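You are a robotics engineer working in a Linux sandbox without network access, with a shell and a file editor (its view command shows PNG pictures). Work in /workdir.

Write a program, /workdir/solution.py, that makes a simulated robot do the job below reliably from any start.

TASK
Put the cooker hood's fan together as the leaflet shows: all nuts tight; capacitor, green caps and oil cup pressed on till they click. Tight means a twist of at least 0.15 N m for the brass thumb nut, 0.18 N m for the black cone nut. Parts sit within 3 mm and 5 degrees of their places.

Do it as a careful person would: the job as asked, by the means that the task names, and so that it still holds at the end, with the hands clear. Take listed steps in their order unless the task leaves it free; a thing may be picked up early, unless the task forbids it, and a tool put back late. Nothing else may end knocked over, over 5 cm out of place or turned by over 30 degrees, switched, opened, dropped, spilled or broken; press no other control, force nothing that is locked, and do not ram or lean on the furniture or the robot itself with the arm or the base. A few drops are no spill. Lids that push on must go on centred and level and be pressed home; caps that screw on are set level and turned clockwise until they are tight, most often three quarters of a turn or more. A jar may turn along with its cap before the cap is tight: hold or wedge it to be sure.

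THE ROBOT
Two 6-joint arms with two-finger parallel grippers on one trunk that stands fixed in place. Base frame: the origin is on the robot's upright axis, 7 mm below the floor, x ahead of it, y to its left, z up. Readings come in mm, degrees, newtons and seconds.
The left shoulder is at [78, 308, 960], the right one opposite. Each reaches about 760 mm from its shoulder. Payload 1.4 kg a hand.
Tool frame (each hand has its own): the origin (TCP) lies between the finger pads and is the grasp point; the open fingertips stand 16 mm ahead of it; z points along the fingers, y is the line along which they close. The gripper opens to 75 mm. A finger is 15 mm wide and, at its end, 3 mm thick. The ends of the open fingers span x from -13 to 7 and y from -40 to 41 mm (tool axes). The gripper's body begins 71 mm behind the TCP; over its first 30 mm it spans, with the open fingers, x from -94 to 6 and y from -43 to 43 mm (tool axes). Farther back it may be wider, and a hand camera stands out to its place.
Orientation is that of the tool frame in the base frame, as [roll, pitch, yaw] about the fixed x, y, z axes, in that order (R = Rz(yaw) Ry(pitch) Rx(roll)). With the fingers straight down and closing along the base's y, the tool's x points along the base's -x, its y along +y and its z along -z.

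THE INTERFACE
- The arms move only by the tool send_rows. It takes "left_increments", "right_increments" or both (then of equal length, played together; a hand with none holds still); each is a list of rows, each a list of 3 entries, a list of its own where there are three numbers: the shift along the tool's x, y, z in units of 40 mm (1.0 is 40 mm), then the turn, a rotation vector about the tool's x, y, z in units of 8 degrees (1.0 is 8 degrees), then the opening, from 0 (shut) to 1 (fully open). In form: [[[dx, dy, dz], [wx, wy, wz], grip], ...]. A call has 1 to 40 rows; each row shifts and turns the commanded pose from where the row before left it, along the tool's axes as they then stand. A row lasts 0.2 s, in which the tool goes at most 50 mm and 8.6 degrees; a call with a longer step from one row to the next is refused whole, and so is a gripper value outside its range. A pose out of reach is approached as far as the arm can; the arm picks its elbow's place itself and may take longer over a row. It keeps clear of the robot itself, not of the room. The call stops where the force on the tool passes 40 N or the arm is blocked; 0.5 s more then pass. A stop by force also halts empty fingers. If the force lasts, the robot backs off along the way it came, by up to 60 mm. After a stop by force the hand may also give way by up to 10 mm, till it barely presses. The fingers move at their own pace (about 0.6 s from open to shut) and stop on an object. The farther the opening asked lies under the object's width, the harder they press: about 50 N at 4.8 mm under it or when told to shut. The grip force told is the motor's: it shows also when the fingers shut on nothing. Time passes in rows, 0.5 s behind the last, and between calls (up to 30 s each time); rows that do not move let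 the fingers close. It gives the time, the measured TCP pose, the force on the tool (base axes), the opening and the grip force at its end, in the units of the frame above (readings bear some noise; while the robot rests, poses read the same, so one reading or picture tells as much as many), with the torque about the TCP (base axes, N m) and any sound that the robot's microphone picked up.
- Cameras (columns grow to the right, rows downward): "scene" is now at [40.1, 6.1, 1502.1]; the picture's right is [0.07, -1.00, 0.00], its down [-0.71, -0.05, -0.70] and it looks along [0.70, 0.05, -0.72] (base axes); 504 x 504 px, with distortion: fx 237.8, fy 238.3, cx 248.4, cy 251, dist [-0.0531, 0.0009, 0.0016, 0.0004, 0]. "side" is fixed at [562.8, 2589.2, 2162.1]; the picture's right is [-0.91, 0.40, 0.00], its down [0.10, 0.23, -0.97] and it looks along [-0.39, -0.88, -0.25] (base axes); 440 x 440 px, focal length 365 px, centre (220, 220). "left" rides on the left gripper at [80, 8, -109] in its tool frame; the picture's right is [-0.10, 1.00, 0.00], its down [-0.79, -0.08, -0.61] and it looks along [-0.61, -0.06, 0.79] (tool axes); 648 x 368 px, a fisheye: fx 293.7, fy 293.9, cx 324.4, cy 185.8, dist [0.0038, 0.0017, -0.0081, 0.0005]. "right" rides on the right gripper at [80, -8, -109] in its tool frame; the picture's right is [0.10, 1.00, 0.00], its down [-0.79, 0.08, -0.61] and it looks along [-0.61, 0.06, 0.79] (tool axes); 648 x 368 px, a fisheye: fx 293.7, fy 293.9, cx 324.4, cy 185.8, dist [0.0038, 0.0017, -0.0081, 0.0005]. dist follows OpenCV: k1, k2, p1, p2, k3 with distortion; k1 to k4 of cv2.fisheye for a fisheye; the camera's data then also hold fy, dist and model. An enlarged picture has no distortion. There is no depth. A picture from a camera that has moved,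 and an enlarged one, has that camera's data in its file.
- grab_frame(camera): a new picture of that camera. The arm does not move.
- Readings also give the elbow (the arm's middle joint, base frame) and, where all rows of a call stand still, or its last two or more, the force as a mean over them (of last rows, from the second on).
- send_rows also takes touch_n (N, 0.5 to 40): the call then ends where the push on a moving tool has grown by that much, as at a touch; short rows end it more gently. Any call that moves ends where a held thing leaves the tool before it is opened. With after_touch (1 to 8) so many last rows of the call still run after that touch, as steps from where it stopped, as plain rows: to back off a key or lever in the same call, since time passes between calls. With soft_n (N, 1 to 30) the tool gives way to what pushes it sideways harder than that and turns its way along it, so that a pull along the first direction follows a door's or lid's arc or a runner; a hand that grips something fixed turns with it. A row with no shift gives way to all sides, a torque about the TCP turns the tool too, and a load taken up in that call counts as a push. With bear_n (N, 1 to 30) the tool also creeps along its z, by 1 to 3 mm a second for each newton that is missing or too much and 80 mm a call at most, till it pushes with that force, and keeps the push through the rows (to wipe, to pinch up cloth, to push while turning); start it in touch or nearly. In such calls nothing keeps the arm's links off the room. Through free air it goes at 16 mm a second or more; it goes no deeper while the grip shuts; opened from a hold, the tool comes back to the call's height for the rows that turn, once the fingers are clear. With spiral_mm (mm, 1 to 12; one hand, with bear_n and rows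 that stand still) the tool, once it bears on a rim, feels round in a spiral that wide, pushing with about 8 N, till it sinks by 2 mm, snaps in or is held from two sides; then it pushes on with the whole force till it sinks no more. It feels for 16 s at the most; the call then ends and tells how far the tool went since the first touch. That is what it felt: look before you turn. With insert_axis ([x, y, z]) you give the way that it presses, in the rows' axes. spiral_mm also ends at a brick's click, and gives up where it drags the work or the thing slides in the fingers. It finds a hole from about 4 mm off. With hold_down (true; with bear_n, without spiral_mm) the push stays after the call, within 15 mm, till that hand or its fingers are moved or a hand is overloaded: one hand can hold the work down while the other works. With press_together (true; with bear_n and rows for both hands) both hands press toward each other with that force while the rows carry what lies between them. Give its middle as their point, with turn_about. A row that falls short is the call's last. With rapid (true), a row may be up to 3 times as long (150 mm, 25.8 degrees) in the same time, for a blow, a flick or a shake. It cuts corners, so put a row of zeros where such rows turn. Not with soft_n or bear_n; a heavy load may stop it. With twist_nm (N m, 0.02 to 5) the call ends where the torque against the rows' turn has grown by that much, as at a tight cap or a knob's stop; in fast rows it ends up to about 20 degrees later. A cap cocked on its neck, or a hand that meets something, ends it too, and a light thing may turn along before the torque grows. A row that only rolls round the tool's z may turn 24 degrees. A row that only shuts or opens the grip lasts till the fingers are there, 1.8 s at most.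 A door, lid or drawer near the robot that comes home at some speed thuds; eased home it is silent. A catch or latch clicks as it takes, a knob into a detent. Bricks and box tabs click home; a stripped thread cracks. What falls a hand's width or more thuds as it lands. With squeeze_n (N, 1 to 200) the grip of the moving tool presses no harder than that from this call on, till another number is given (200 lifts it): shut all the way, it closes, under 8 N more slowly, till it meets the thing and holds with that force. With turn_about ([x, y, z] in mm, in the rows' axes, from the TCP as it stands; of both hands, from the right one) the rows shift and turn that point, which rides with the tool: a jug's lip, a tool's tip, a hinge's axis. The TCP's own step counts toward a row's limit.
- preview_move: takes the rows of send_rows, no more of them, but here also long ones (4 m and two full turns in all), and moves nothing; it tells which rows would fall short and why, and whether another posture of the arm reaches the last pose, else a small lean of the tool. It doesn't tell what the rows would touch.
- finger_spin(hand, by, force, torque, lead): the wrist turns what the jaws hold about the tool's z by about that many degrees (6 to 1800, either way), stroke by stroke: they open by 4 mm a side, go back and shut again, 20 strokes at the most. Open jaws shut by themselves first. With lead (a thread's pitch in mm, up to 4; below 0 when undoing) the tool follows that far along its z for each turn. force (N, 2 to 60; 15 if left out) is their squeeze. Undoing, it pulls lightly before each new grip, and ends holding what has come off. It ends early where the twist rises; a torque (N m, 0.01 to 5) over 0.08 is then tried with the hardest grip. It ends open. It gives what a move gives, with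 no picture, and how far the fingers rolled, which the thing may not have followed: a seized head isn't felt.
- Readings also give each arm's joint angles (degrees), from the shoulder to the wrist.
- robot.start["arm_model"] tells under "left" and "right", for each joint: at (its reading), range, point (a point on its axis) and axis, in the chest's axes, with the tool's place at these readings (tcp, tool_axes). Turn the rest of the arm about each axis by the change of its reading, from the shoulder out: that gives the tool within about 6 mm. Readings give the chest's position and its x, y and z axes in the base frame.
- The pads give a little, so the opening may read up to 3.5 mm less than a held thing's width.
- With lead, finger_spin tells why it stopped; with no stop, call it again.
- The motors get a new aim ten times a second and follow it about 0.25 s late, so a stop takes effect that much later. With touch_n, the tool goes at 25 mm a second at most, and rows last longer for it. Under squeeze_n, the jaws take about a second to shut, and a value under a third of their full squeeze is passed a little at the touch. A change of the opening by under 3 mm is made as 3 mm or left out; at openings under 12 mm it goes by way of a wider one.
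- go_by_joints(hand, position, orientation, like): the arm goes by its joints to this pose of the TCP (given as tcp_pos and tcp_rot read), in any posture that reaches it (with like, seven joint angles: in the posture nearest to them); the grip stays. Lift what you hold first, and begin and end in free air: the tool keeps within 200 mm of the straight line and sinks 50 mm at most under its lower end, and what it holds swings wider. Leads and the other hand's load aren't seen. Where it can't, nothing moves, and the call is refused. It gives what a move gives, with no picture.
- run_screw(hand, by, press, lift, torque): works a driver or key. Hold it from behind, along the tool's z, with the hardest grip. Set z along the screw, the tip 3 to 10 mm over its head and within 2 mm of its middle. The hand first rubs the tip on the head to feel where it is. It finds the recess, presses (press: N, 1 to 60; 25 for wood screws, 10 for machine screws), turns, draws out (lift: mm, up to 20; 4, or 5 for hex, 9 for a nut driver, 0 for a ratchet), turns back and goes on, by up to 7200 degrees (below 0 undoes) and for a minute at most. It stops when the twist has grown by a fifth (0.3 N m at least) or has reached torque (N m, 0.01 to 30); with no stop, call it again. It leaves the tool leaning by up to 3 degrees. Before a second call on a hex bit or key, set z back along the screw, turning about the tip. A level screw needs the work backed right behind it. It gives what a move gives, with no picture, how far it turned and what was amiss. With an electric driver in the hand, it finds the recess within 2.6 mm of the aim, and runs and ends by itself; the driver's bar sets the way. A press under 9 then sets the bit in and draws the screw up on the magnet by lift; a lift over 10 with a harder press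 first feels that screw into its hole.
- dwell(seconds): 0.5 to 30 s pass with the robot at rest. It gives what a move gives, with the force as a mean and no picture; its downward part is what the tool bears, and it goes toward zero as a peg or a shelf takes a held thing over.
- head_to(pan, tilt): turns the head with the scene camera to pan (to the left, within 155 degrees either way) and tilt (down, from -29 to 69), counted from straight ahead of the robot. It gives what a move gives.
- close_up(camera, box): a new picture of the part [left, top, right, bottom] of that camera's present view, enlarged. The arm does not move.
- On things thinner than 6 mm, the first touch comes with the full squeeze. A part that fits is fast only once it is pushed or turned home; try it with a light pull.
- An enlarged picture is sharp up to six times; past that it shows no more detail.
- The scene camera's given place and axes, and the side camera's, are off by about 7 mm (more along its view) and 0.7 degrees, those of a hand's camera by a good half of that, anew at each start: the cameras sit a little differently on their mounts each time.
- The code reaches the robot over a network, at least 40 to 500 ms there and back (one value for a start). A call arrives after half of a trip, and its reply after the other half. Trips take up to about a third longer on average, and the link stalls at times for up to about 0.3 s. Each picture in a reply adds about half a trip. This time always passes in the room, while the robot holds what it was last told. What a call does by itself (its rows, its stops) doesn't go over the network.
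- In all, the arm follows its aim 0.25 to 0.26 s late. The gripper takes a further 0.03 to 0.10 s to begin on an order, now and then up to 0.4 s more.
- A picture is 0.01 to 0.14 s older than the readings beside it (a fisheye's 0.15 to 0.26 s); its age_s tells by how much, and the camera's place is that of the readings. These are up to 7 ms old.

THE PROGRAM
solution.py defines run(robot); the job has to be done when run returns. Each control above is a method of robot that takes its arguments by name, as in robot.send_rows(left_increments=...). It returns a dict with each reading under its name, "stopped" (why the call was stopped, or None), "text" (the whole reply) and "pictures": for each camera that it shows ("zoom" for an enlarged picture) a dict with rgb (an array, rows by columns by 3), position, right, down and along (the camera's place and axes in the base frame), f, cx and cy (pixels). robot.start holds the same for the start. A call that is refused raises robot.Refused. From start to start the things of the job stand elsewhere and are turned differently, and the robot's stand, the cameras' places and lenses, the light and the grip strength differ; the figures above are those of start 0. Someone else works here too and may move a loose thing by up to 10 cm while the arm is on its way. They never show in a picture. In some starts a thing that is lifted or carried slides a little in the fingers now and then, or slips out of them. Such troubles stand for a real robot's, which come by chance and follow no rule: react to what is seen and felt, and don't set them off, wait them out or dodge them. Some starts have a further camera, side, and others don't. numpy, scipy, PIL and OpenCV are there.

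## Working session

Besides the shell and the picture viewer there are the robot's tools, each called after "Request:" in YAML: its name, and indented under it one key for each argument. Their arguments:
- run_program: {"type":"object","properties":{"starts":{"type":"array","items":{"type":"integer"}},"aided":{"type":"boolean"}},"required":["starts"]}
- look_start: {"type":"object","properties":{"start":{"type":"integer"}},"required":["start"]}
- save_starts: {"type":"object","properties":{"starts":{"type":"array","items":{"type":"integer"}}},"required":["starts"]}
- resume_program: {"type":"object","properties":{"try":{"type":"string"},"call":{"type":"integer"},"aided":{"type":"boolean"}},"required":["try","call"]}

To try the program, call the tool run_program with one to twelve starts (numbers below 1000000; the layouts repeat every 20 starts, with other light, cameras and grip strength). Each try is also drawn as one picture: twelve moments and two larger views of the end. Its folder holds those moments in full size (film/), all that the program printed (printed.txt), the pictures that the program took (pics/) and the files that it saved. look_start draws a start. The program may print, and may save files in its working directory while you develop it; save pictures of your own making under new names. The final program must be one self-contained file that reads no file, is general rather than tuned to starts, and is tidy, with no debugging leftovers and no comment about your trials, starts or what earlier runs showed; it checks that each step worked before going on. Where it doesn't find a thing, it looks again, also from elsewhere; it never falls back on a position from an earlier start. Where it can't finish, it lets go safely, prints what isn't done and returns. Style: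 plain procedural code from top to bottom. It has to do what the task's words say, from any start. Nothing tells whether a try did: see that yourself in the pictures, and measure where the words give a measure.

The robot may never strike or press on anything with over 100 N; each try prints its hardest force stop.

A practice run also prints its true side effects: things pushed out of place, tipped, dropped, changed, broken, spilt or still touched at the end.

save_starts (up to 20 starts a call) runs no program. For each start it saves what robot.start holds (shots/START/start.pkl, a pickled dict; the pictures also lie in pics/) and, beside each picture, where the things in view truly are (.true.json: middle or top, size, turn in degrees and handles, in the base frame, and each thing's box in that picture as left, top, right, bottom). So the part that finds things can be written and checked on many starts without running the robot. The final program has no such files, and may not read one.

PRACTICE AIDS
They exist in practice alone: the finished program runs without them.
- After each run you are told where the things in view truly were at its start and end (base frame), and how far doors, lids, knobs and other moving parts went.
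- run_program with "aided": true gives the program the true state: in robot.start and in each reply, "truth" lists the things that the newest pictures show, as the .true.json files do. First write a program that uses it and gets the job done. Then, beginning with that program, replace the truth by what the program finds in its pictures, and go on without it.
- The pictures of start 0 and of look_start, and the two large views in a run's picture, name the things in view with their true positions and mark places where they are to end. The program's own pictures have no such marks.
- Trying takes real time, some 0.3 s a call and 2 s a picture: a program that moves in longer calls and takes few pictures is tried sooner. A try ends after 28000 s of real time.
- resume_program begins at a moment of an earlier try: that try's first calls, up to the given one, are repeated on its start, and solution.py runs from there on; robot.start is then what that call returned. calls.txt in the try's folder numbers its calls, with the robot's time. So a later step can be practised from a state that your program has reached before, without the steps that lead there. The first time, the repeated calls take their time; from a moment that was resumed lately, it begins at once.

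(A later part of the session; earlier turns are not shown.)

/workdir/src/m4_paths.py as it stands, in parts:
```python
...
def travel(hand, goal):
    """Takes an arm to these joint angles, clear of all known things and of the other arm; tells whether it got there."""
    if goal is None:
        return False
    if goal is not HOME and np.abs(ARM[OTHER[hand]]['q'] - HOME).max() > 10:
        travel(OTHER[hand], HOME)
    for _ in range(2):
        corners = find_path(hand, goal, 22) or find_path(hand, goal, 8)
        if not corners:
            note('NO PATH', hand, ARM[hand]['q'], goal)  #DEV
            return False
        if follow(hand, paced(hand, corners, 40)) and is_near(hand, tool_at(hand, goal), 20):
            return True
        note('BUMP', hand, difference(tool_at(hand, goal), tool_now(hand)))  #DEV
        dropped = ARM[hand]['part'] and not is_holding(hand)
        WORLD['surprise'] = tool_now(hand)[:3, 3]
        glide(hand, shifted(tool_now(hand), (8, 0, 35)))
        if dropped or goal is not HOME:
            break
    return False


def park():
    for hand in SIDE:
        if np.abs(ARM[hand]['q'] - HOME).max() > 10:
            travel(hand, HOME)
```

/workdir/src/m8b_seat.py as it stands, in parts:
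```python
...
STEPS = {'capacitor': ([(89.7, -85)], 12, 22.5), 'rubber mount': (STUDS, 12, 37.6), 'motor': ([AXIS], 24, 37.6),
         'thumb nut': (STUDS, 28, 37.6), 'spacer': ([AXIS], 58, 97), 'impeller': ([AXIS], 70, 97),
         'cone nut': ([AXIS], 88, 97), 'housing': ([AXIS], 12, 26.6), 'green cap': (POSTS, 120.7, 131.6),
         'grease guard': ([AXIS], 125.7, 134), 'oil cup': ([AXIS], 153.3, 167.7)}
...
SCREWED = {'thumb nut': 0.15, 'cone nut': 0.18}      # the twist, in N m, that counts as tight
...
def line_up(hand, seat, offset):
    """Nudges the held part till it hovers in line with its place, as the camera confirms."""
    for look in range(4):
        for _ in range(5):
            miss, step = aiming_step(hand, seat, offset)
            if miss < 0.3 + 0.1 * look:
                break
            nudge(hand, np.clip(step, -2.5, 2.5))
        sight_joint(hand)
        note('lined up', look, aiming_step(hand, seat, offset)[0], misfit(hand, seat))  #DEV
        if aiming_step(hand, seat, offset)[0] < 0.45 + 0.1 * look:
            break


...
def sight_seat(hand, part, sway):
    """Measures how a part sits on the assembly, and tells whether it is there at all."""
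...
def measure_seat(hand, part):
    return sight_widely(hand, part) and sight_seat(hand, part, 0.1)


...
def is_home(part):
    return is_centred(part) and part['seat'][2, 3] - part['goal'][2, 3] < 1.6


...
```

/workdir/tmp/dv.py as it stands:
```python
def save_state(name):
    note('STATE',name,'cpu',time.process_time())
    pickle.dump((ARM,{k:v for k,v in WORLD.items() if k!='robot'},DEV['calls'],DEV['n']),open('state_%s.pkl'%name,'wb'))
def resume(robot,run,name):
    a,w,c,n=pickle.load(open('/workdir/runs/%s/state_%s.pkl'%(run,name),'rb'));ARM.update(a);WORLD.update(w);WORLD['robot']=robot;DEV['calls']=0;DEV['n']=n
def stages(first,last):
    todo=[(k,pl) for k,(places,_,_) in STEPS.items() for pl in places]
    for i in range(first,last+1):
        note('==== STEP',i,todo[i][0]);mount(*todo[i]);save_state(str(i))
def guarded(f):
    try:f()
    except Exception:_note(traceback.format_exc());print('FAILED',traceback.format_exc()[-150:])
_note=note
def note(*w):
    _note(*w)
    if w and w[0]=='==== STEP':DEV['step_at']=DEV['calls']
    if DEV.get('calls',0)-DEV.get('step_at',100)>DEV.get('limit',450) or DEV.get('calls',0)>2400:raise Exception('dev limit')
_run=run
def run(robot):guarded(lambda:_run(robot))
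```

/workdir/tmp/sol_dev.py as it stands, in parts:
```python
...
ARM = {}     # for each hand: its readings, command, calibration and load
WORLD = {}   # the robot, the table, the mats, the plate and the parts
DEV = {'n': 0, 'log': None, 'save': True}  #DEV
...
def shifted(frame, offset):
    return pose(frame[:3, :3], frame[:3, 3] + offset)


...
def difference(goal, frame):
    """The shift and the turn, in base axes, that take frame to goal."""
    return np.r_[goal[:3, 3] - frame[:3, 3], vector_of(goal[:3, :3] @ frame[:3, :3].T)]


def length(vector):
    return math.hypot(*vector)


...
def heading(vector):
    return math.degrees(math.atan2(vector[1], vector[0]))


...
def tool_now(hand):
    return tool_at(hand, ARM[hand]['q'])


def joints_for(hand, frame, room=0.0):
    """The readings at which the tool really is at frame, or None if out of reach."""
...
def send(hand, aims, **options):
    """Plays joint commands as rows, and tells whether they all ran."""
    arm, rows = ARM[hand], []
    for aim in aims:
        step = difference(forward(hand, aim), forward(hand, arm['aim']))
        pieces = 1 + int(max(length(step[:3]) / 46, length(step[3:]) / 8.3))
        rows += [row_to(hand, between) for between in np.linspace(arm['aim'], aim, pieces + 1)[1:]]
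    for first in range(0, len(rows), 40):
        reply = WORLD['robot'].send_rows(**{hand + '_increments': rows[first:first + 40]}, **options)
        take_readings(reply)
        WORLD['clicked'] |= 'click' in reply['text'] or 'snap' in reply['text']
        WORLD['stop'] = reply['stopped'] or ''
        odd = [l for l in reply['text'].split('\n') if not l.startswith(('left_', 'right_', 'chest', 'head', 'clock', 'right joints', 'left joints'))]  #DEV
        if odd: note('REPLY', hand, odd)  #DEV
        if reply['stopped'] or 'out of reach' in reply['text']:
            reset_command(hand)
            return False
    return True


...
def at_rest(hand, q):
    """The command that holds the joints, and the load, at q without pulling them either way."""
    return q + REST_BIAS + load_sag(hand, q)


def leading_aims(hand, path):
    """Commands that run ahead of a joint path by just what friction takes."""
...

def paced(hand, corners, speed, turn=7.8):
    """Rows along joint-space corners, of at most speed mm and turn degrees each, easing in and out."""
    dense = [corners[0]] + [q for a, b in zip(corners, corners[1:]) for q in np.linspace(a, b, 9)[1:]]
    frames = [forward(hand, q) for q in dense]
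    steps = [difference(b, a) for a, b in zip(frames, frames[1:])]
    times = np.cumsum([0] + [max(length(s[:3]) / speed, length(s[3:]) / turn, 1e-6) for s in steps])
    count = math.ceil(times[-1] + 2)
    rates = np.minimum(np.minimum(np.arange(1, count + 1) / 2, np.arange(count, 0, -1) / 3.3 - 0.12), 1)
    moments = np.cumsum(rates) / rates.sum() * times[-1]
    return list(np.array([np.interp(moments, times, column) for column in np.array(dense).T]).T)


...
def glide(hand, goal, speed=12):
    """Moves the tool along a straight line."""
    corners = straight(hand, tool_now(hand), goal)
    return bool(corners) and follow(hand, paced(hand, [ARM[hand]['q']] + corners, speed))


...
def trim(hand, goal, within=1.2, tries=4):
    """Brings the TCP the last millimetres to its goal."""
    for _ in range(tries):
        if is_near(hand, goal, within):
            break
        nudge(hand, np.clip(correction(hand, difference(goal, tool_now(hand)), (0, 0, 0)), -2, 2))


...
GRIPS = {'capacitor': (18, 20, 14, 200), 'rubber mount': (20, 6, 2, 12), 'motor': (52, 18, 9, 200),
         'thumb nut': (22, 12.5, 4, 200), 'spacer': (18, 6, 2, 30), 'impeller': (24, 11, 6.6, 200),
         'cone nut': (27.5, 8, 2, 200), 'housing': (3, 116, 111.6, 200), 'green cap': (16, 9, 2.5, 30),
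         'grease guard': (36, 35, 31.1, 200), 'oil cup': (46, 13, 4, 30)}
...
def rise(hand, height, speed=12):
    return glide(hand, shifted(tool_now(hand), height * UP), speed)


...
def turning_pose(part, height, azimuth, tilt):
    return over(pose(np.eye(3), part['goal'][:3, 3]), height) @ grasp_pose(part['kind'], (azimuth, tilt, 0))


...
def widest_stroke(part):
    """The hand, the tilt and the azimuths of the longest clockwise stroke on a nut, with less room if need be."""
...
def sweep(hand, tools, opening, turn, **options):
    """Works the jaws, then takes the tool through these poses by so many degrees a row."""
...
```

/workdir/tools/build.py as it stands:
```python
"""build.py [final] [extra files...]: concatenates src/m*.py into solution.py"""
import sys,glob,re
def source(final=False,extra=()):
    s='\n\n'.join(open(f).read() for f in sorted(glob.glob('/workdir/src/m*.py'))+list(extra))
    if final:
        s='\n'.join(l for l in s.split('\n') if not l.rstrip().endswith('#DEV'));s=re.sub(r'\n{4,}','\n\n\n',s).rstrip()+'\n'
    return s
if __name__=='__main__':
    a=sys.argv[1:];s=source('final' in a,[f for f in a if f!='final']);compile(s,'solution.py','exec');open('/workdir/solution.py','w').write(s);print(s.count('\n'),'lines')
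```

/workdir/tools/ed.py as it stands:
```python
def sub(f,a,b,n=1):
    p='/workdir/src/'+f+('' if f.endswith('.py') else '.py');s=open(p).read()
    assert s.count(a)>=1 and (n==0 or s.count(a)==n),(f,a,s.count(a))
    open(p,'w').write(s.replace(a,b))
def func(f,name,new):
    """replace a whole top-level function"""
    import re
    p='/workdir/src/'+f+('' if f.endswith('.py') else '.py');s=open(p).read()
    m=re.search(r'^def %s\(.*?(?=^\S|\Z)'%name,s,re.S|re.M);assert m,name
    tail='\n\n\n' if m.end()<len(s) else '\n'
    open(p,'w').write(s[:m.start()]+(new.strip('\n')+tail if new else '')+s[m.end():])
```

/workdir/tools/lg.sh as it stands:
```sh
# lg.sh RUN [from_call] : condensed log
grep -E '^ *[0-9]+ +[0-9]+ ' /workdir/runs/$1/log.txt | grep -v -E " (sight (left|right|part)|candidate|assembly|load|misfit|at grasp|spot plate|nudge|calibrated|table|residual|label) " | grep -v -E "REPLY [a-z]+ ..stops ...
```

```bash
cd /workdir && cat > tools/st.sh <<'EOF'
# st.sh RUN STEP : one step's condensed log
sh /workdir/tools/lg.sh $1 | awk -v s="STEP $2 " '/==== STEP/{f=index($0,s)} f' | grep -v -E "STATE|PLAN| back | bear | down |closed|WIGGLE" | sed -E 's/([0-9]\.[0-9])[0-9]([] ])/\1\2/g' | awk '/lined up/{l=$5;next} /LANDED/{print $0,"miss",l;next} /TURN/{t++;tl=$0;next} {if(t)print "TURNx" t;t=0;print}' | cut -c1-${3:-120}
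EOF
sh tools/st.sh 038_start122 5; sh tools/st.sh 038_start122 10
```

```text
509 ==== STEP 5 thumb nut
511 inspect thumb nut left 166 0.5 0.3 [-3.2 -0.1 5.7]
511 PICK left thumb nut (150, 12, 0) [377.6 629.7 748.4]
522 inspect housing left 169 0.7 0.3 [2.0 -3.8 0.0]
524 inspect thumb nut left 170 0.6 90.5 [3.8 0.4 1.0]
524 PICK left thumb nut (180, 102, -1) [372.3 631. 758.7]
539 SET DOWN left [386.5 475.8 764.7] 90.0
548 inspect thumb nut left 175 0.6 89.9 [-0.5 -3.1 0.0]
548 PICK left thumb nut (180, 54, 0) [379.1 473.7 767.2]
558 SET DOWN left [390.6 467.7 753.6] 0.0
567 inspect thumb nut left 180 0.6 2.7 [0.7 0.0 0.0]
567 PICK left thumb nut (315, 12, 0) [385.4 471.0 756.4]
597 LANDED thumb nut 189 [0.3 -0.3 2.7 0.4 1.0 -0. ] [-0.0 -0.2 3.2] [1.4 -0.8 2.1] miss 0.4
602 SEAT thumb nut 191 0.5 [0.0 62.7 34.2] 2.54
602 STROKE left 15 504 400
605 SEAT thumb nut 193 0.5 [0.5 61.8 35.3] 1.53
607 SEAT thumb nut 194 0.5 [0.1 62.1 34.5] 1.27
TURNx4
626 SEAT thumb nut 195 0.5 [0.3 61.6 34. ] 1.68
TURNx3
633 REPLY left ['stops so far: 1, the hardest at 40 N', 'stopped in row 5 (left hand): the torque grew by the amount ask
TURNx1
636 SEAT thumb nut 196 0.5 [0.2 61.9 32.8] 1.38
TURNx4
649 SEAT thumb nut 197 0.5 [0.3 61.8 31.8] 1.84
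TURNx1
656 REPLY left ['stops so far: 1, the hardest at 40 N', 'stopped in row 6 (left hand): the torque grew by the amount ask
TURNx1
659 SEAT thumb nut 198 0.5 [0.5 61.7 31.7] 1.68
664 REPLY left ['stops so far: 1, the hardest at 40 N', 'stopped in row 5 (left hand): the torque grew by the amount ask
TURNx1
667 SEAT thumb nut 199 0.6 [0.4 61.7 31.6] 1.67
670 REPLY left ['stops so far: 1, the hardest at 40 N', 'stopped in row 6 (left hand): the torque grew by the amount ask
TURNx1
673 SEAT thumb nut 200 0.5 [0.2 61.7 31.5] 1.46
678 REPLY left ['stops so far: 1, the hardest at 40 N', 'stopped in row 6 (left hand): the torque grew by the amount ask
TURNx1
681 SEAT thumb nut 201 0.5 [0.1 61.8 31.3] 1.62
TURNx1
687 REPLY left ['stops so far: 1, the hardest at 40 N', 'stopped in row 5 (left hand): the torque grew by the amount ask
TURNx1
690 SEAT thumb nut 202 0.6 [0.4 61.7 31.3 ] 1.33
691 REPLY left ['stops so far: 1, the hardest at 40 N', 'stopped in row 6 (left hand): the torque grew by the amount ask
TURNx1
694 SEAT thumb nut 203 0.5 [0.2 61.6 31.1] 1.31
TURNx4
703 SEAT thumb nut 204 0.6 [0.4 61.7 29.9] 1.39
TURNx3
711 REPLY left ['stops so far: 1, the hardest at 40 N', 'stopped in row 12 (left hand): the torque grew by the amount as
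TURNx1
714 SEAT thumb nut 205 0.5 [0.2 62. 28.7] 1.36
715 REPLY left ['stops so far: 1, the hardest at 40 N', 'stopped in row 5 (left hand): the torque grew by the amount ask
TURNx1
718 SEAT thumb nut 206 0.5 [0.0 62.1 28.5] 1.38
719 REPLY left ['stops so far: 1, the hardest at 40 N', 'stopped in row 5 (left hand): the torque grew by the amount ask
TURNx1
722 SEAT thumb nut 207 0.5 [0.1 62.0 28.6] 1.57
1045 ==== STEP 10 cone nut
1047 inspect cone nut right 284 0.7 0.3 [1.7 4.0 7.2]
1047 PICK right cone nut (15, 36, 0) [512.0 -92.3 755.3]
1076 LANDED cone nut 293 [0.5 0.9 1.1 0.7 0.0 -0.0] [-0.1 0.0 1.6] [1.2 1.1 5.8] miss 0.4
1081 SEAT cone nut 295 0.6 [-0.7 -0.1 95.6] 0.07
1081 STROKE left 15 528 320
1085 SEAT cone nut 297 0.6 [-0.9 -0. 95.5] 0.21
1087 SEAT cone nut 298 0.6 [-0.9 0.0 95.4] 0.35
1089 REPLY left ['stops so far: 1, the hardest at 40 N', 'stopped in row 7 (left hand): the torque grew by the amount as
TURNx1
1092 SEAT cone nut 299 0.6 [-1.0 0.0 95.3] 0.28
1093 REPLY left ['stops so far: 1, the hardest at 40 N', 'stopped in row 7 (left hand): the torque grew by the amount as
TURNx1
1096 SEAT cone nut 300 0.6 [-0.8 0.1 95.4] 0.21
1097 REPLY left ['stops so far: 1, the hardest at 40 N', 'stopped in row 6 (left hand): the torque grew by the amount as
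TURNx1
1100 SEAT cone nut 301 0.6 [-1. 0.0 95.2] 0.22
1101 REPLY left ['stops so far: 1, the hardest at 40 N', 'stopped in row 5 (left hand): the torque grew by the amount as
TURNx1
1104 SEAT cone nut 302 0.6 [-0.9 0.0 95.2] 0.51
TURNx1
1108 REPLY left ['stops so far: 1, the hardest at 40 N', 'stopped in row 6 (left hand): the torque grew by the amount as
TURNx1
1111 SEAT cone nut 303 0.6 [-1.0 0.0 94.5] 0.92
1112 REPLY left ['stops so far: 1, the hardest at 40 N', 'stopped in row 6 (left hand): the torque grew by the amount as
TURNx1
1115 SEAT cone nut 304 0.6 [-0.7 0.0 94.6] 0.37
1116 REPLY left ['stops so far: 1, the hardest at 40 N', 'stopped in row 6 (left hand): the torque grew by the amount as
TURNx1
1119 SEAT cone nut 305 0.6 [-0.9 0. 94.4] 0.44
1120 REPLY left ['stops so far: 1, the hardest at 40 N', 'stopped in row 6 (left hand): the torque grew by the amount as
TURNx1
1123 SEAT cone nut 306 0.6 [-0.9 0.0 94.5] 0.82
TURNx1
1126 REPLY left ['stops so far: 1, the hardest at 40 N', 'stopped in row 5 (left hand): the torque grew by the amount as
TURNx1
1129 SEAT cone nut 307 0.6 [-0.9 0.0 93.7] 0.94
1130 REPLY left ['stops so far: 1, the hardest at 40 N', 'stopped in row 7 (left hand): the torque grew by the amount as
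TURNx1
1133 SEAT cone nut 308 0.6 [-0.8 -0.0 93.7] 1.07
1134 REPLY left ['stops so far: 1, the hardest at 40 N', 'stopped in row 6 (left hand): the torque grew by the amount as
TURNx1
1137 SEAT cone nut 309 0.6 [-0.9 0.1 93.6] 0.8
1138 REPLY left ['stops so far: 1, the hardest at 40 N', 'stopped in row 6 (left hand): the torque grew by the amount as
TURNx1
1141 SEAT cone nut 310 0.6 [-0.9 0.1 93.6] 0.84
1142 REPLY left ['stops so far: 1, the hardest at 40 N', 'stopped in row 5 (left hand): the torque grew by the amount as
TURNx1
1145 SEAT cone nut 311 0.6 [-1.0 0.0 93.5] 1.0
1146 REPLY left ['stops so far: 1, the hardest at 40 N', 'stopped in row 6 (left hand): the torque grew by the amount as
TURNx1
1149 SEAT cone nut 312 0.6 [-0.8 0.1 93.6] 0.82
1150 REPLY left ['stops so far: 1, the hardest at 40 N', 'stopped in row 8 (left hand): the torque grew by the amount as
TURNx1
1153 SEAT cone nut 313 0.6 [-0.8 0.1 93.6 ] 0.93
1154 REPLY left ['stops so far: 1, the hardest at 40 N', 'stopped in row 5 (left hand): the torque grew by the amount as
TURNx1
1157 SEAT cone nut 314 0.6 [-0.7 0.1 93.5] 0.68
1158 REPLY left ['stops so far: 1, the hardest at 40 N', 'stopped in row 5 (left hand): the torque grew by the amount as
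TURNx1
1161 SEAT cone nut 315 0.6 [-0.8 0.1 93.4 ] 0.58
1162 REPLY left ['stops so far: 1, the hardest at 40 N', 'stopped in row 6 (left hand): the torque grew by the amount as
TURNx1
1165 SEAT cone nut 316 0.6 [-0.8 0.2 93.4] 0.73
TURNx1
1168 REPLY left ['stops so far: 1, the hardest at 40 N', 'stopped in row 5 (left hand): the torque grew by the amount as
TURNx1
1171 SEAT cone nut 317 0.6 [-0.9 0.2 92.6 ] 0.41
1172 REPLY left ['stops so far: 1, the hardest at 40 N', 'stopped in row 6 (left hand): the torque grew by the amount as
TURNx1
1175 SEAT cone nut 318 0.6 [-0.8 0.2 92.6] 0.62
1176 REPLY left ['stops so far: 1, the hardest at 40 N', 'stopped in row 6 (left hand): the torque grew by the amount as
TURNx1
1179 SEAT cone nut 319 0.6 [-0.7 0.1 92.6] 0.4
1180 REPLY left ['stops so far: 1, the hardest at 40 N', 'stopped in row 5 (left hand): the torque grew by the amount as
TURNx1
1183 SEAT cone nut 320 0.6 [-0.8 0.2 92.5] 0.44
1184 REPLY left ['stops so far: 1, the hardest at 40 N', 'stopped in row 6 (left hand): the torque grew by the amount as
TURNx1
1187 SEAT cone nut 321 0.6 [-0.8 0.1 92.5] 0.82
1188 REPLY left ['stops so far: 1, the hardest at 40 N', 'stopped in row 6 (left hand): the torque grew by the amount as
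TURNx1
1193 SEAT cone nut 323 0.6 [-0.8 0.2 92.6] 0.92
1193 STROKE left 15 528 320
1196 SEAT cone nut 325 0.6 [-0.8 0.1 92.5] 0.9
1198 SEAT cone nut 326 0.6 [-0.8 0.1 92.5] 0.87
1199 REPLY left ['stops so far: 1, the hardest at 40 N', 'stopped in row 6 (left hand): the torque grew by the amount as
TURNx1
1202 SEAT cone nut 327 0.6 [-0.7 0.0 92.5] 0.86
1203 REPLY left ['stops so far: 1, the hardest at 40 N', 'stopped in row 5 (left hand): the torque grew by the amount as
TURNx1
1206 SEAT cone nut 328 0.6 [-0.9 0.2 92.4 ] 0.86
1207 REPLY left ['stops so far: 1, the hardest at 40 N', 'stopped in row 5 (left hand): the torque grew by the amount as
TURNx1
1210 SEAT cone nut 329 0.6 [-0.8 0.2 92.4] 0.94
1211 REPLY left ['stops so far: 1, the hardest at 40 N', 'stopped in row 5 (left hand): the torque grew by the amount as
TURNx1
1214 SEAT cone nut 330 0.6 [-0.8 0.1 92.4] 0.79
1215 REPLY left ['stops so far: 1, the hardest at 40 N', 'stopped in row 6 (left hand): the torque grew by the amount as
TURNx1
1218 SEAT cone nut 331 0.6 [-0.9 0.2 92.3] 0.87
1219 REPLY left ['stops so far: 1, the hardest at 40 N', 'stopped in row 5 (left hand): the torque grew by the amount as
TURNx1
1222 SEAT cone nut 332 0.6 [-0.8 0.2 92.4 ] 0.75
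TURNx1
1225 REPLY left ['stops so far: 1, the hardest at 40 N', 'stopped in row 9 (left hand): the torque grew by the amount as
TURNx1
1228 SEAT cone nut 333 0.5 [-1.0 0.3 91.4 ] 0.58
1230 REPLY left ['stops so far: 1, the hardest at 40 N', 'stopped in row 5 (left hand): the torque grew by the amount as
TURNx1
1233 SEAT cone nut 334 0.5 [-0.7 0.1 91.6] 0.51
1234 REPLY left ['stops so far: 1, the hardest at 40 N', 'stopped in row 6 (left hand): the torque grew by the amount as
TURNx1
1237 SEAT cone nut 335 0.6 [-0.8 0.2 91.4] 0.48
1238 REPLY left ['stops so far: 1, the hardest at 40 N', 'stopped in row 6 (left hand): the torque grew by the amount as
TURNx1
1241 SEAT cone nut 336 0.5 [-0.3 -0.0 91.3] 2.53
1242 REPLY left ['stops so far: 1, the hardest at 40 N', 'stopped in row 6 (left hand): the torque grew by the amount as
TURNx1
1245 SEAT cone nut 337 0.5 [-0.8 0.1 91.4] 0.69
1246 REPLY left ['stops so far: 1, the hardest at 40 N', 'stopped in row 5 (left hand): the torque grew by the amount as
TURNx1
1249 SEAT cone nut 338 0.5 [-0.9 0.3 91.2] 0.35
1250 REPLY left ['stops so far: 1, the hardest at 40 N', 'stopped in row 5 (left hand): the torque grew by the amount as
TURNx1
1253 SEAT cone nut 339 0.5 [-0.8 0.1 91.3] 0.63
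1254 REPLY left ['stops so far: 1, the hardest at 40 N', 'stopped in row 6 (left hand): the torque grew by the amount as
TURNx1
1257 SEAT cone nut 340 0.6 [-0.7 0.1 91.3] 0.71
1258 REPLY left ['stops so far: 1, the hardest at 40 N', 'stopped in row 6 (left hand): the torque grew by the amount as
TURNx1
1261 SEAT cone nut 341 0.6 [-0.7 0.1 91.3] 0.88
1262 REPLY left ['stops so far: 1, the hardest at 40 N', 'stopped in row 5 (left hand): the torque grew by the amount as
TURNx1
1265 SEAT cone nut 342 0.6 [-0.8 0.1 91.3] 0.79
TURNx1
1268 REPLY left ['stops so far: 1, the hardest at 40 N', 'stopped in row 6 (left hand): the torque grew by the amount as
TURNx1
1271 SEAT cone nut 343 0.5 [-0.8 0.2 90.5] 0.3
1272 REPLY left ['stops so far: 1, the hardest at 40 N', 'stopped in row 6 (left hand): the torque grew by the amount as
TURNx1
1275 SEAT cone nut 344 0.6 [-0.8 0.2 90.4] 0.12
1276 REPLY left ['stops so far: 1, the hardest at 40 N', 'stopped in row 7 (left hand): the torque grew by the amount as
TURNx1
1279 SEAT cone nut 345 0.6 [-0.9 0.2 90.3] 0.39
1280 REPLY left ['stops so far: 1, the hardest at 40 N', 'stopped in row 11 (left hand): the torque grew by the amount a
TURNx1
1283 SEAT cone nut 346 0.6 [-0.8 0.2 90.2] 0.52
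1284 REPLY left ['stops so far: 1, the hardest at 40 N', 'stopped in row 6 (left hand): the torque grew by the amount as
TURNx1
1287 SEAT cone nut 347 0.5 [-0.7 0.1 90.2] 0.59
1288 REPLY left ['stops so far: 1, the hardest at 40 N', 'stopped in row 5 (left hand): the torque grew by the amount as
TURNx1
1291 SEAT cone nut 348 0.6 [-0.9 0.2 90.0] 0.6
1292 REPLY left ['stops so far: 1, the hardest at 40 N', 'stopped in row 6 (left hand): the torque grew by the amount as
TURNx1
1295 SEAT cone nut 349 0.6 [-0.7 0.1 90.1] 0.59
1296 REPLY left ['stops so far: 1, the hardest at 40 N', 'stopped in row 5 (left hand): the torque grew by the amount as
TURNx1
1299 SEAT cone nut 350 0.6 [-0.8 0.1 90.1] 0.54
1300 REPLY left ['stops so far: 1, the hardest at 40 N', 'stopped in row 6 (left hand): the torque grew by the amount as
TURNx1
1305 SEAT cone nut 352 0.6 [-0.7 0.1 90.2] 0.7
1305 STROKE left 15 528 320
1308 SEAT cone nut 354 0.6 [-0.6 0.1 90.1] 0.5
1310 SEAT cone nut 355 0.6 [-0.8 0.2 90.0] 0.63
TURNx1
1314 REPLY left ['stops so far: 1, the hardest at 40 N', 'stopped in row 6 (left hand): the torque grew by the amount as
TURNx1
1317 SEAT cone nut 356 0.6 [-1.0 0.3 89.1] 0.47
1319 REPLY left ['stops so far: 1, the hardest at 40 N', 'stopped in row 6 (left hand): the torque grew by the amount as
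TURNx1
1322 SEAT cone nut 357 0.6 [-0.8 0.2 89.3] 0.47
1325 REPLY left ['stops so far: 1, the hardest at 40 N', 'stopped in row 20 (left hand): the torque grew by the amount a
TURNx1
1328 SEAT cone nut 358 0.6 [-0.9 0.2 89.1] 0.43
```

```bash
cd /workdir && grep -l -i "crack" runs/0*/log.txt | wc -l; cat > /tmp/e.py <<'EOF'
from ed import *
sub('m8b_seat','''        for _ in range(5):
            miss, step''','''        for _ in range(9):
            miss, step''')
EOF
cd tools && PYTHONPATH=.:$PYTHONPATH python3 /tmp/e.py && cd .. && cat > tmp/x.py <<'EOF'
def screw_down(part):
    kind = part['kind']
    width, home = GRIPS[kind][0], STEPS[kind][1]
    hand, tilt, azimuths = widest_stroke(part)
    note('STROKE', hand, tilt, azimuths[0], azimuths[-1])  #DEV
    arm, height, allowance, stops = ARM[hand], part['seat'][2, 3], np.zeros(3), 0
    arm['opening'] = width + 12
    above = joints_for(hand, turning_pose(part, height + 20, azimuths[0], tilt), -5)
    if not (travel(hand, above) and measure_seat(hand, part)):
        return False
    glide(hand, turning_pose(part, height, azimuths[0], tilt), 8)
    turns = (azimuths[0] - azimuths[-1]) / 360
    for stroke in range(int(9.5 / turns)):
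        if stroke % 4 == 0:
            if not sight_seat(hand, part, 1):
                break
            height = max(part['seat'][2, 3], home)
        tools = [turning_pose(part, max(height + (azimuth - azimuths[0]) / 360, home), azimuth, tilt)
                 for azimuth in azimuths]
        trim(hand, tools[0], 1.8)
        sweep(hand, tools, 0, 7.8)
        note('TURN', stroke, part['seat'][2,3], arm['width'], difference(tools[-1], tool_now(hand))[5], arm['torque'][2], heading(WORLD['plate']['pose'][:3,0]), WORLD['stop'])  #DEV
        height = max(height - turns, home)
        back = [turning_pose(part, height, azimuth, tilt) for azimuth in azimuths[::-1]]
        sweep(hand, [shifted(tool, allowance * i / len(back)) for i, tool in enumerate(back, 1)], width + 12, 7.8)
        allowance = np.clip(allowance + 0.6 * difference(back[-1], tool_now(hand))[:3], -5, 5)
    rise(hand, 25)
    return True
def main(robot,run,state):
    resume(robot,run,state); stages(5,10); park()
def run(robot):guarded(lambda:main(robot,'038_start122','4'))
EOF
python3 tools/build.py tmp/dv.py tmp/x.py
```

```text
0
2642 lines
```

Request:
resume_program:
  try: "038_start122"
  call: 509

```text
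start 122: the program ran to its end; ended at 2589 s after 690 calls; force stops 1, the hardest at 40 N; side effects: none; picture: runs/043_start122/film.png
truly, at the start (base frame, mm): fan back plate middle [557.0, 152.0, 809.0], turned -89.0 degrees; fan motor middle [390.0, -98.0, 790.0], turned 30.0 degrees; rubber mount middle [433.0, 353.0, 760.0], turned -106.0 degrees; rubber mount middle [378.0, 271.0, 750.0], turned 160.0 degrees; rubber mount middle [536.0, 435.0, 760.0], turned 45.0 degrees; white shaft spacer middle [522.0, -152.0, 760.0], turned 67.0 degrees; fan impeller middle [639.0, -59.0, 775.0], turned -102.0 degrees; fan housing middle [534.0, 592.0, 815.0], turned -177.0 degrees; grease guard middle [709.0, -239.0, 775.0], turned 132.0 degrees; brass thumb nut middle [392.0, 624.0, 753.0], turned -51.0 degrees; brass thumb nut middle [476.0, 436.0, 763.0], turned -39.0 degrees; brass thumb nut middle [584.0, 440.0, 763.0], turned -74.0 degrees; black cone nut middle [522.0, -96.0, 769.0], turned -18.0 degrees; green push cap middle [424.0, 401.0, 763.0], turned 93.0 degrees; green push cap middle [400.0, 319.0, 763.0], turned -104.0 degrees; green push cap middle [650.0, 370.0, 763.0], turned 34.0 degrees
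truly, at the end (base frame, mm): fan back plate middle [470.0, 139.0, 809.0], turned -108.0 degrees; fan motor middle [466.0, 156.0, 804.0], turned 11.0 degrees; rubber mount middle [457.0, 201.0, 762.0], turned -160.0 degrees; rubber mount middle [528.0, 120.0, 762.0], turned 176.0 degrees; rubber mount middle [423.0, 99.0, 762.0], turned -4.0 degrees; white shaft spacer middle [470.0, 141.0, 807.0], turned 102.0 degrees; fan impeller middle [470.0, 140.0, 834.0], turned -112.0 degrees; fan housing middle [534.0, 592.0, 815.0], turned -177.0 degrees; grease guard middle [709.0, -239.0, 775.0], turned 132.0 degrees; brass thumb nut middle [529.0, 120.0, 781.0], turned -150.0 degrees; brass thumb nut middle [457.0, 200.0, 781.0], turned -88.0 degrees; brass thumb nut middle [423.0, 98.0, 780.0], turned 147.0 degrees; black cone nut middle [470.0, 140.0, 846.0], turned -59.0 degrees; green push cap middle [424.0, 401.0, 763.0], turned 93.0 degrees; green push cap middle [400.0, 319.0, 763.0], turned -104.0 degrees; green push cap middle [650.0, 370.0, 763.0], turned 34.0 degrees
```

```bash
cd /workdir && awk '/STROKE/{printf "\n%s %s %s %s\n",$4,$5,$6,$7} /TURN/{if($4%4==0)printf "|h%.1f ",$5; printf "%.1f/%s ",$7,$8} /REPLY.*(heard|stopped)/{printf "[%s] ",substr($0,20,100)}' runs/043_start122/log.txt; tail -2 runs/043_start122/log.txt | cut -c1-100
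```

```text
left 15 504 400
|h34.6 -0.6/0.04 -0.8/0.02 -0.6/-0.04 -0.6/0.02 |h33.5 -0.3/0.03 -0.6/0.05 -0.6/0.02 -0.5/0.05 |h32.4 -0.6/0.08 -0.7/0.02 -0.6/0.03 -0.8/0.05 |h31.3 -0.9/0.06 -0.6/0.01 -0.6/0.01 -0.6/0.05 |h30.2 -0.9/0.01 -0.9/0.02 -0.7/0.08 -0.8/0.11 |h28.8 -1.1/0.04 -0.8/0.07 -1.2/0.12 -1.5/0.1 |h28.6 -1.6/0.14 -1.8/0.16 -2.1/0.18 -2.2/0.26 |h28.5 -2.3/0.3 -2.2/0.25 -2.5/0.3 -3.0/0.38 
left 18 432 320
|h34.9 -0.8/0.05 -1.2/0.04 -0.9/0.07 -0.9/0.01 |h33.5 -1.2/0.08 -1.0/0.03 -1.3/0.06 -0.9/0.0 |h32.4 -1.2/0.01 -0.9/0.02 -1.0/0.04 -1.1/0.0 |h30.9 -1.4/0.06 -1.0/0.06 -1.2/0.07 -0.7/0.05 |h29.8 -1.1/0.07 -1.0/0.02 -1.0/0.06 -3.8/0.47 |h28.7 -4.1/0.5 -4.0/0.51 -4.3/0.45 -4.3/0.45 |h28.6 -4.3/0.51 -4.5/0.55 -4.8/0.59 -4.8/0.61 [t ['stops so far: 1, the hardest at 40 N', 'stopped in row 18 (left hand): the held thing left the t] |h28.7 -6.7/0.0 [t ['stops so far: 1, the hardest at 40 N', 'stopped in row 10 (left hand): the held thing left the t] -60.2/0.0 
right 24 568 432
|h34.1 -1.1/0.03 -0.8/0.08 -0.9/0.04 -0.8/0.01 |h32.6 -1.0/0.03 -1.0/0.07 -0.8/0.07 -0.9/0.06 |h31.3 -1.1/0.07 -1.2/0.04 -1.1/0.09 -1.3/0.05 |h29.7 -1.1/0.01 -1.3/0.06 -1.3/0.05 -2.0/0.2 |h28.3 -3.4/0.51 -3.7/0.57 -4.0/0.68 [ht ['stops so far: 1, the hardest at 40 N', 'stopped in row 14 (right hand): the held thing left the] -56.5/-0.07 |h27.9 -3.7/0.57 -3.8/0.7 -4.0/0.63 -2.6/0.35 |h28.2 -2.4/0.37 
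left 15 536 328
|h95.6 -1.2/-0.01 -1.2/0.04 -1.4/0.04 -1.5/0.1 |h92.7 -0.8/0.05 -1.1/0.02 -1.2/0.06 -0.8/0.08 |h89.9 -1.1/0.03 -0.9/0.05 -2.9/0.36 [t ['stops so far: 1, the hardest at 40 N', 'stopped in row 17 (left hand): the held thing left the t] -99.4/0.0 2585  689 STATE 10 cpu 69.67
2589  690 REPLY left ['stops so far: 1, the hardest at 40 N']
```

```bash
cd /workdir && awk '/STROKE/{printf "\n"} /TURN/{if($5<30)printf "%s:w%s/%s/%.1f ",$4,$6,$8,$9}' runs/043_start122/log.txt; echo
```

```text
20:w21.0/0.04/-85.6 21:w21.0/0.07/-85.6 22:w21.0/0.12/-85.6 23:w21.2/0.1/-85.6 24:w21.2/0.14/-85.7 25:w21.2/0.16/-85.7 26:w21.4/0.18/-85.7 27:w21.4/0.26/-85.7 28:w21.4/0.3/-85.6 29:w21.6/0.25/-85.6 30:w21.6/0.3/-85.6 31:w21.6/0.38/-85.6 
16:w20.4/0.07/-85.9 17:w21.4/0.02/-85.9 18:w20.8/0.06/-85.9 19:w21.6/0.47/-85.9 20:w21.6/0.5/-86.0 21:w21.6/0.51/-86.0 22:w21.4/0.45/-86.0 23:w21.4/0.45/-86.0 24:w21.2/0.51/-86.0 25:w21.2/0.55/-86.0 26:w21.0/0.59/-86.0 27:w20.8/0.61/-86.0 28:w0.0/0.0/-86.5 29:w0.0/0.0/-86.5 
12:w20.2/0.01/-93.8 13:w20.4/0.06/-93.8 14:w20.4/0.05/-93.8 15:w20.4/0.2/-93.8 16:w21.2/0.51/-93.8 17:w21.0/0.57/-93.8 18:w20.8/0.68/-93.8 19:w0.0/-0.07/-93.8 20:w21.0/0.57/-94.0 21:w20.8/0.7/-94.0 22:w20.6/0.63/-94.0 23:w21.6/0.35/-94.0 24:w21.6/0.37/-94.8 
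```

```bash
cd /workdir && cat > /tmp/e.py <<'EOF'
from ed import *
func('m8c_screw','sweep','''
def sweep(hand, tools, opening):
    """Works the jaws, then takes the tool through these poses; tells whether nothing stopped it."""
    arm = ARM[hand]
    wait, arm['opening'] = [arm['aim']] * (0 if opening == arm['opening'] else 2), opening
    corners = [q for q in (joints_for(hand, tool, -5) for tool in tools) if q is not None]
    path = paced(hand, [arm['q']] + corners, 40)
    aims = leading_aims(hand, path)
    return send(hand, wait + aims + [aims[-1], at_rest(hand, path[-1])], squeeze_n=200)


def firm_twists(kind, twists, share=1.2):
    """Which of these readings pass that of the freely running nut by this share of the twist that is asked for."""
    return np.array(twists) - min(np.median(twists), 0.1) > share * SCREWED[kind]


def turn_nut(hand, part, tools, twists, step):
    """Grips a nut and turns it through these poses, reading its twist at each step; returns how far it got."""
    arm, kind, reached = ARM[hand], part['kind'], 0
    while reached < len(tools) - 1 and firm_twists(kind, twists).sum() < 2:
        ahead = tools[reached + 1:][:1 if firm_twists(kind, twists, 0.7)[-3:].any() else step]
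        if not sweep(hand, ahead, 0) or arm['width'] < GRIPS[kind][0] - 4:
            return min(range(len(tools)), key=lambda i: abs(difference(tools[i], tool_now(hand))[5]))
        reached += len(ahead)
        twists.append(arm['torque'][2])
    return reached
''')
func('m8c_screw','screw_down','''
def screw_down(part):
    """Turns a nut clockwise, stroke by stroke, till it is down and has twice taken more than the twist asked for."""
    kind = part['kind']
    width, home = GRIPS[kind][0], STEPS[kind][1]
    hand, tilt, azimuths = widest_stroke(part)
    note('STROKE', hand, tilt, azimuths[0], azimuths[-1])  #DEV
    height, allowance, twists, tight = part['seat'][2, 3], np.zeros(3), [0.05, 0.05], False
    ARM[hand]['opening'] = width + 12
    above = joints_for(hand, turning_pose(part, height + 20, azimuths[0], tilt), -5)
    if not (travel(hand, above) and measure_seat(hand, part)):
        return False
    glide(hand, turning_pose(part, height, azimuths[0], tilt), 8)
    turns = (azimuths[0] - azimuths[-1]) / 360
    for stroke in range(int(13 / turns)):
        firm = firm_twists(kind, twists)
        if stroke % 3 == 0 or firm.any():
            if not sight_seat(hand, part, 1):
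                break
            height = max(part['seat'][2, 3], home)
            tight = firm.sum() >= 2 and is_home(part)
            if tight:
                break
            if not (is_home(part) and firm[-4:].any()):
                twists = list(np.array(twists)[~firm])
        tools = [turning_pose(part, max(height + (azimuth - azimuths[0]) / 360, home), azimuth, tilt)
                 for azimuth in azimuths]
        trim(hand, tools[0], 1.8)
        count = len(twists)  #DEV
        reached = turn_nut(hand, part, tools, twists, 3 if height - turns < home + 1.5 else len(tools))
        note('TURN', stroke, height, ARM[hand]['width'], reached, np.array(twists[count:]), WORLD['stop'])  #DEV
        height = max(height - turns * reached / len(tools), home)
        back = [turning_pose(part, height, azimuth, tilt) for azimuth in azimuths[:max(reached, 1)][::-1]]
        sweep(hand, [shifted(tool, allowance * i / len(back)) for i, tool in enumerate(back, 1)], width + 12)
        allowance = np.clip(allowance + 0.6 * difference(back[-1], tool_now(hand))[:3], -5, 5)
    rise(hand, 25)
    return tight
''')
sub('m4_paths',"paced(hand, corners, 40)","paced(hand, corners, 40)")
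sub('m3_arm','''def paced(hand, corners, speed, turn=7.8):
    """Rows along joint-space corners, of at most speed mm and turn degrees each, easing in and out."""''','''def paced(hand, corners, speed):
    """Rows along joint-space corners, of at most speed mm and 7.8 degrees each, easing in and out."""''')
sub('m3_arm',"length(s[3:]) / turn, 1e-6)","length(s[3:]) / 7.8, 1e-6)")
sub('m3_arm',"""        WORLD['stop'] = reply['stopped'] or ''
""","""        WORLD['stop'] = reply['stopped'] or ''  #DEV
""")
EOF
cd tools && PYTHONPATH=.:$PYTHONPATH python3 /tmp/e.py && cd .. && cat > tmp/x.py <<'EOF'
def main(robot,run,state):
    resume(robot,run,state); stages(5,10); park()
def run(robot):guarded(lambda:main(robot,'038_start122','4'))
EOF
cat > tools/tw.sh <<'EOF'
# tw.sh RUN : last twists of each nut
awk '/STROKE/{if(s)print substr(s,length(s)-70);s="";printf "%s %s %s: ",$4,$5,$6-$7} /TURN/{t=$0;sub(/.*\[/,"",t);gsub(/0\./,".",t);gsub(/ +/," ",t);s=s " h" $5 " " t} END{print substr(s,length(s)-70)}' /workdir/runs/$1/log.txt
EOF
python3 tools/build.py tmp/dv.py tmp/x.py
```

```text
2631 lines
```

Request:
resume_program:
  try: "038_start122"
  call: 509

```text
start 122: the program ran to its end; ended at 2211 s after 590 calls; force stops 0; side effects: none; picture: runs/044_start122/film.png
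truly, at the start (base frame, mm): fan back plate middle [557.0, 152.0, 809.0], turned -89.0 degrees; fan motor middle [390.0, -98.0, 790.0], turned 30.0 degrees; rubber mount middle [433.0, 353.0, 760.0], turned -106.0 degrees; rubber mount middle [378.0, 271.0, 750.0], turned 160.0 degrees; rubber mount middle [536.0, 435.0, 760.0], turned 45.0 degrees; white shaft spacer middle [522.0, -152.0, 760.0], turned 67.0 degrees; fan impeller middle [639.0, -59.0, 775.0], turned -102.0 degrees; fan housing middle [534.0, 592.0, 815.0], turned -177.0 degrees; grease guard middle [709.0, -239.0, 775.0], turned 132.0 degrees; brass thumb nut middle [392.0, 624.0, 753.0], turned -51.0 degrees; brass thumb nut middle [476.0, 436.0, 763.0], turned -39.0 degrees; brass thumb nut middle [584.0, 440.0, 763.0], turned -74.0 degrees; black cone nut middle [522.0, -96.0, 769.0], turned -18.0 degrees; green push cap middle [424.0, 401.0, 763.0], turned 93.0 degrees; green push cap middle [400.0, 319.0, 763.0], turned -104.0 degrees; green push cap middle [650.0, 370.0, 763.0], turned 34.0 degrees
truly, at the end (base frame, mm): fan back plate middle [486.0, 128.0, 809.0], turned -86.0 degrees; fan motor middle [477.0, 142.0, 804.0], turned 33.0 degrees; rubber mount middle [451.0, 181.0, 762.0], turned -138.0 degrees; rubber mount middle [548.0, 133.0, 762.0], turned -162.0 degrees; rubber mount middle [458.0, 73.0, 762.0], turned 18.0 degrees; fan impeller middle [486.0, 129.0, 834.0], turned -81.0 degrees; fan housing middle [534.0, 592.0, 815.0], turned -177.0 degrees; grease guard middle [709.0, -239.0, 775.0], turned 132.0 degrees; brass thumb nut middle [452.0, 180.0, 781.0], turned -89.0 degrees; brass thumb nut middle [459.0, 73.0, 781.0], turned -156.0 degrees; black cone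 nut middle [486.0, 129.0, 846.0], turned -13.0 degrees; green push cap middle [424.0, 401.0, 763.0], turned 93.0 degrees; green push cap middle [400.0, 319.0, 763.0], turned -104.0 degrees; brown oil cup middle [523.0, -344.0, 764.0], turned 85.0 degrees; black capacitor middle [407.0, 33.0, 773.0], turned -87.0 degrees; yellow board middle [528.0, 460.0, 749.0], turned -86.0 degrees
```

```bash
cd /workdir && sh tools/tw.sh 044_start122; grep -E "==== |Error" runs/044_start122/log.txt | awk '{printf "%s:%s ",$5,$2}'
```

```text
left 15 104: .35 .05 .02 .06 .02 .01]  h29.08 .04 .03 .04 .17 .16]  h29.08 .24 .44] 
left 18 112: 3 -.01 .1 .02]  h28.97 .04 .05 . .03 .04]  h28.68 .08 .13 .09 .57 .6 ] 
right 24 104: 02 .06 .08 .06 -.03]  h28.67 .01 .01 .04 .02 .01]  h28.18 .05 .44 .54] 
left 15 208: h89.05 .05 .05 .04 .03 .06 .07 .04 .06 .04]  h88.49 .01 .06 . .38 .48] 
5:0 6:137 7:264 8:409 9:454 10:496 
```

```bash
cd /workdir && python3 - <<'EOF'
import re,numpy as np
cur=None;A=[]
for l in open('runs/044_start122/log.txt'):
    if 'STROKE' in l: cur=[];A.append(cur)
    if ' TURN ' in l: cur+= [float(x) for x in re.search(r'\[(.*?)\]',l)[1].split()]
for a in A:
    a=np.array(a);print(len(a),'free: median %.2f sd %.3f max %.2f'%(np.median(a),a[:-5].std(),a[:-5].max()),'last',a[-5:])
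EOF
grep -c "left the tool" runs/044_start122/log.txt; sed -n '/^def screw_down/,$p' src/m8c_screw.py | wc -l
```

```text
35 free: median 0.05 sd 0.023 max 0.09 last [0.04 0.17 0.16 0.24 0.44]
36 free: median 0.05 sd 0.025 max 0.10 last [0.08 0.13 0.09 0.57 0.6 ]
40 free: median 0.04 sd 0.035 max 0.09 last [0.02 0.01 0.05 0.44 0.54]
23 free: median 0.06 sd 0.017 max 0.09 last [0.01 0.06 0.   0.38 0.48]
0
36
```

```bash
cd /workdir; sh tools/st.sh 038_start127 2 95 | head -30; echo; sh tools/st.sh 038_start126 2 95 | head -22; echo; sh tools/st.sh 038_start132 1 95 | head -14
```

```text
241 ==== STEP 2 rubber mount
244 inspect rubber mount left 87 0.8 0.2 [0.7 -0.3 1.6]
244 PICK left rubber mount (15, 30, 0) [468.0 277.5 758.9]
270 LANDED rubber mount 97 [1.7 -0.4 3.1 -0.1 -1.2 0. ] [0.3 0.4 6.3] miss 0.4
281 LANDED rubber mount 102 [0.3 0.9 3.4 -0.4 -1.9 0.0] [-0.3 0. 6.4] miss 0.3
292 LANDED rubber mount 107 [1.2 -1.4 3.1 -0.2 -1.3 0. ] [0.5 -0.5 5.5] miss 0.3
304 LANDED rubber mount 112 [-0.1 0.3 3.1 -0.3 -1.2 0. ] [0.7 -0.7 5.4] miss 0.2
325 LANDED rubber mount 120 [0.5 -1.2 3.2 -0.9 -2.3 0.0] [0.7 -0.7 7.4] miss 0.6
336 LANDED rubber mount 125 [-0.1 0.1 3.2 0.2 -1.2 0. ] [0.3 -0.7 6.8] miss 0.3
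337 SET DOWN left [440.2 278.1 758.2] 0.0
348 inspect rubber mount left 128 0.8 0.3 [0.2 1.0 -0.8]
348 PICK left rubber mount (300, 12, 0) [433.5 278.0 758.5]
381 LANDED rubber mount 140 [0.0 0.9 5.8 2.1 2.4 0.0] [-2.9 1.2 6.3] miss 0.8
385 PUSHED [-0.2 1.1 6.2 0.6 0.4 0. ]
389 SEAT rubber mount 143 0.2 [-53.6 -31.3 23.7] 0.91
389 NOT SECURED rubber mount
400 inspect rubber mount right 148 0.9 0.2 [0.9 1.4 -0.4]
400 PICK left rubber mount (330, 12, 0) [456.7 -0.7 759.7]
437 LANDED rubber mount 159 [-1.8 1.7 7.6 0.1 0. -0. ] [-3. 2.2 0.3] miss 1.2
441 PUSHED [-3.3 2.7 28.3 0.5 0.1 -0. ]
445 SEAT rubber mount 162 0.8 [-53.5 -30.7 12.1] 0.22

202 ==== STEP 2 rubber mount
204 inspect rubber mount left 78 0.9 0.2 [-1.7 -0.2 -0.9]
204 PICK left rubber mount (315, 12, 0) [334.0 288.8 750.6]
240 LANDED rubber mount 90 [-11.3 2.5 4.3 -0.3 2.1 -0. ] [1.2 0.1 4.4] miss 1.0
254 LANDED rubber mount 95 [-12.7 2.3 6.0 -0.9 1.8 -0.0] [0.5 0. 3.9] miss 0.2
265 LANDED rubber mount 100 [3.9 -2.1 7.0 -1.4 -1.2 0. ] [-1.6 0.9 2.7] miss 0.2
274 LANDED rubber mount 104 [3.1 -0.8 7.6 -1.3 -1.1 -0. ] [-1.4 0.4 2.3] miss 0.3
285 LANDED rubber mount 109 [4.0 -3.0 8.7 -1.5 -1.7 -0. ] [-1.5 0.7 0.7] miss 0.2
296 LANDED rubber mount 113 [3.0 -1.7 8.2 -1.4 -2.0 -0. ] [-1.2 1.3 1.2] miss 0.3
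297 SET DOWN left [423.8 285.6 750.3] 0.0
306 inspect rubber mount left 116 0.9 0.2 [-1.1 0.2 1.3]
306 PICK left rubber mount (300, 12, 0) [421.4 286.9 751.8]
333 LANDED rubber mount 125 [-1.7 1.6 9.8 1.1 4.6 -0.0] [-0.1 -0.8 1. ] miss 0.4
337 PUSHED [-3.7 2.6 28.7 -0.4 0.6 -0. ]
341 SEAT rubber mount 128 0.9 [-53.0 -30.9 12.7] 0.24

212 ==== STEP 1 rubber mount
214 inspect rubber mount left 77 0.8 0.0 [-0.8 -0.1 0.5]
214 PICK left rubber mount (315, 12, 0) [281.8 382.5 734.8]
249 LANDED rubber mount 89 [-11.2 0.8 6.8 -0.6 1.1 -0. ] [0.6 0.2 3.4] miss 1.1
266 LANDED rubber mount 95 [0.1 0.6 8.7 -0.2 -1.3 -0.0] [-1.8 -0.3 0.7] miss 0.1
270 PUSHED [7.5 -2.9 13.1 5.3 19.6 0.0]
271 SET DOWN left [453.8 366.0 743.6] 0.0
282 inspect rubber mount left 99 0.9 0.2 [1.4 0.1 3.1]
282 PICK left rubber mount (45, 12, 0) [334.7 666.6 736.3]
308 LANDED rubber mount 108 [0.4 0.3 6.9 0.0 -0.8 0. ] [0.7 0.3 2.3] miss 0.2
312 PUSHED [0.2 0.8 24.3 0.1 0.0 0. ]
316 SEAT rubber mount 111 0.8 [-0.1 61.9 12.8] 0.02
```

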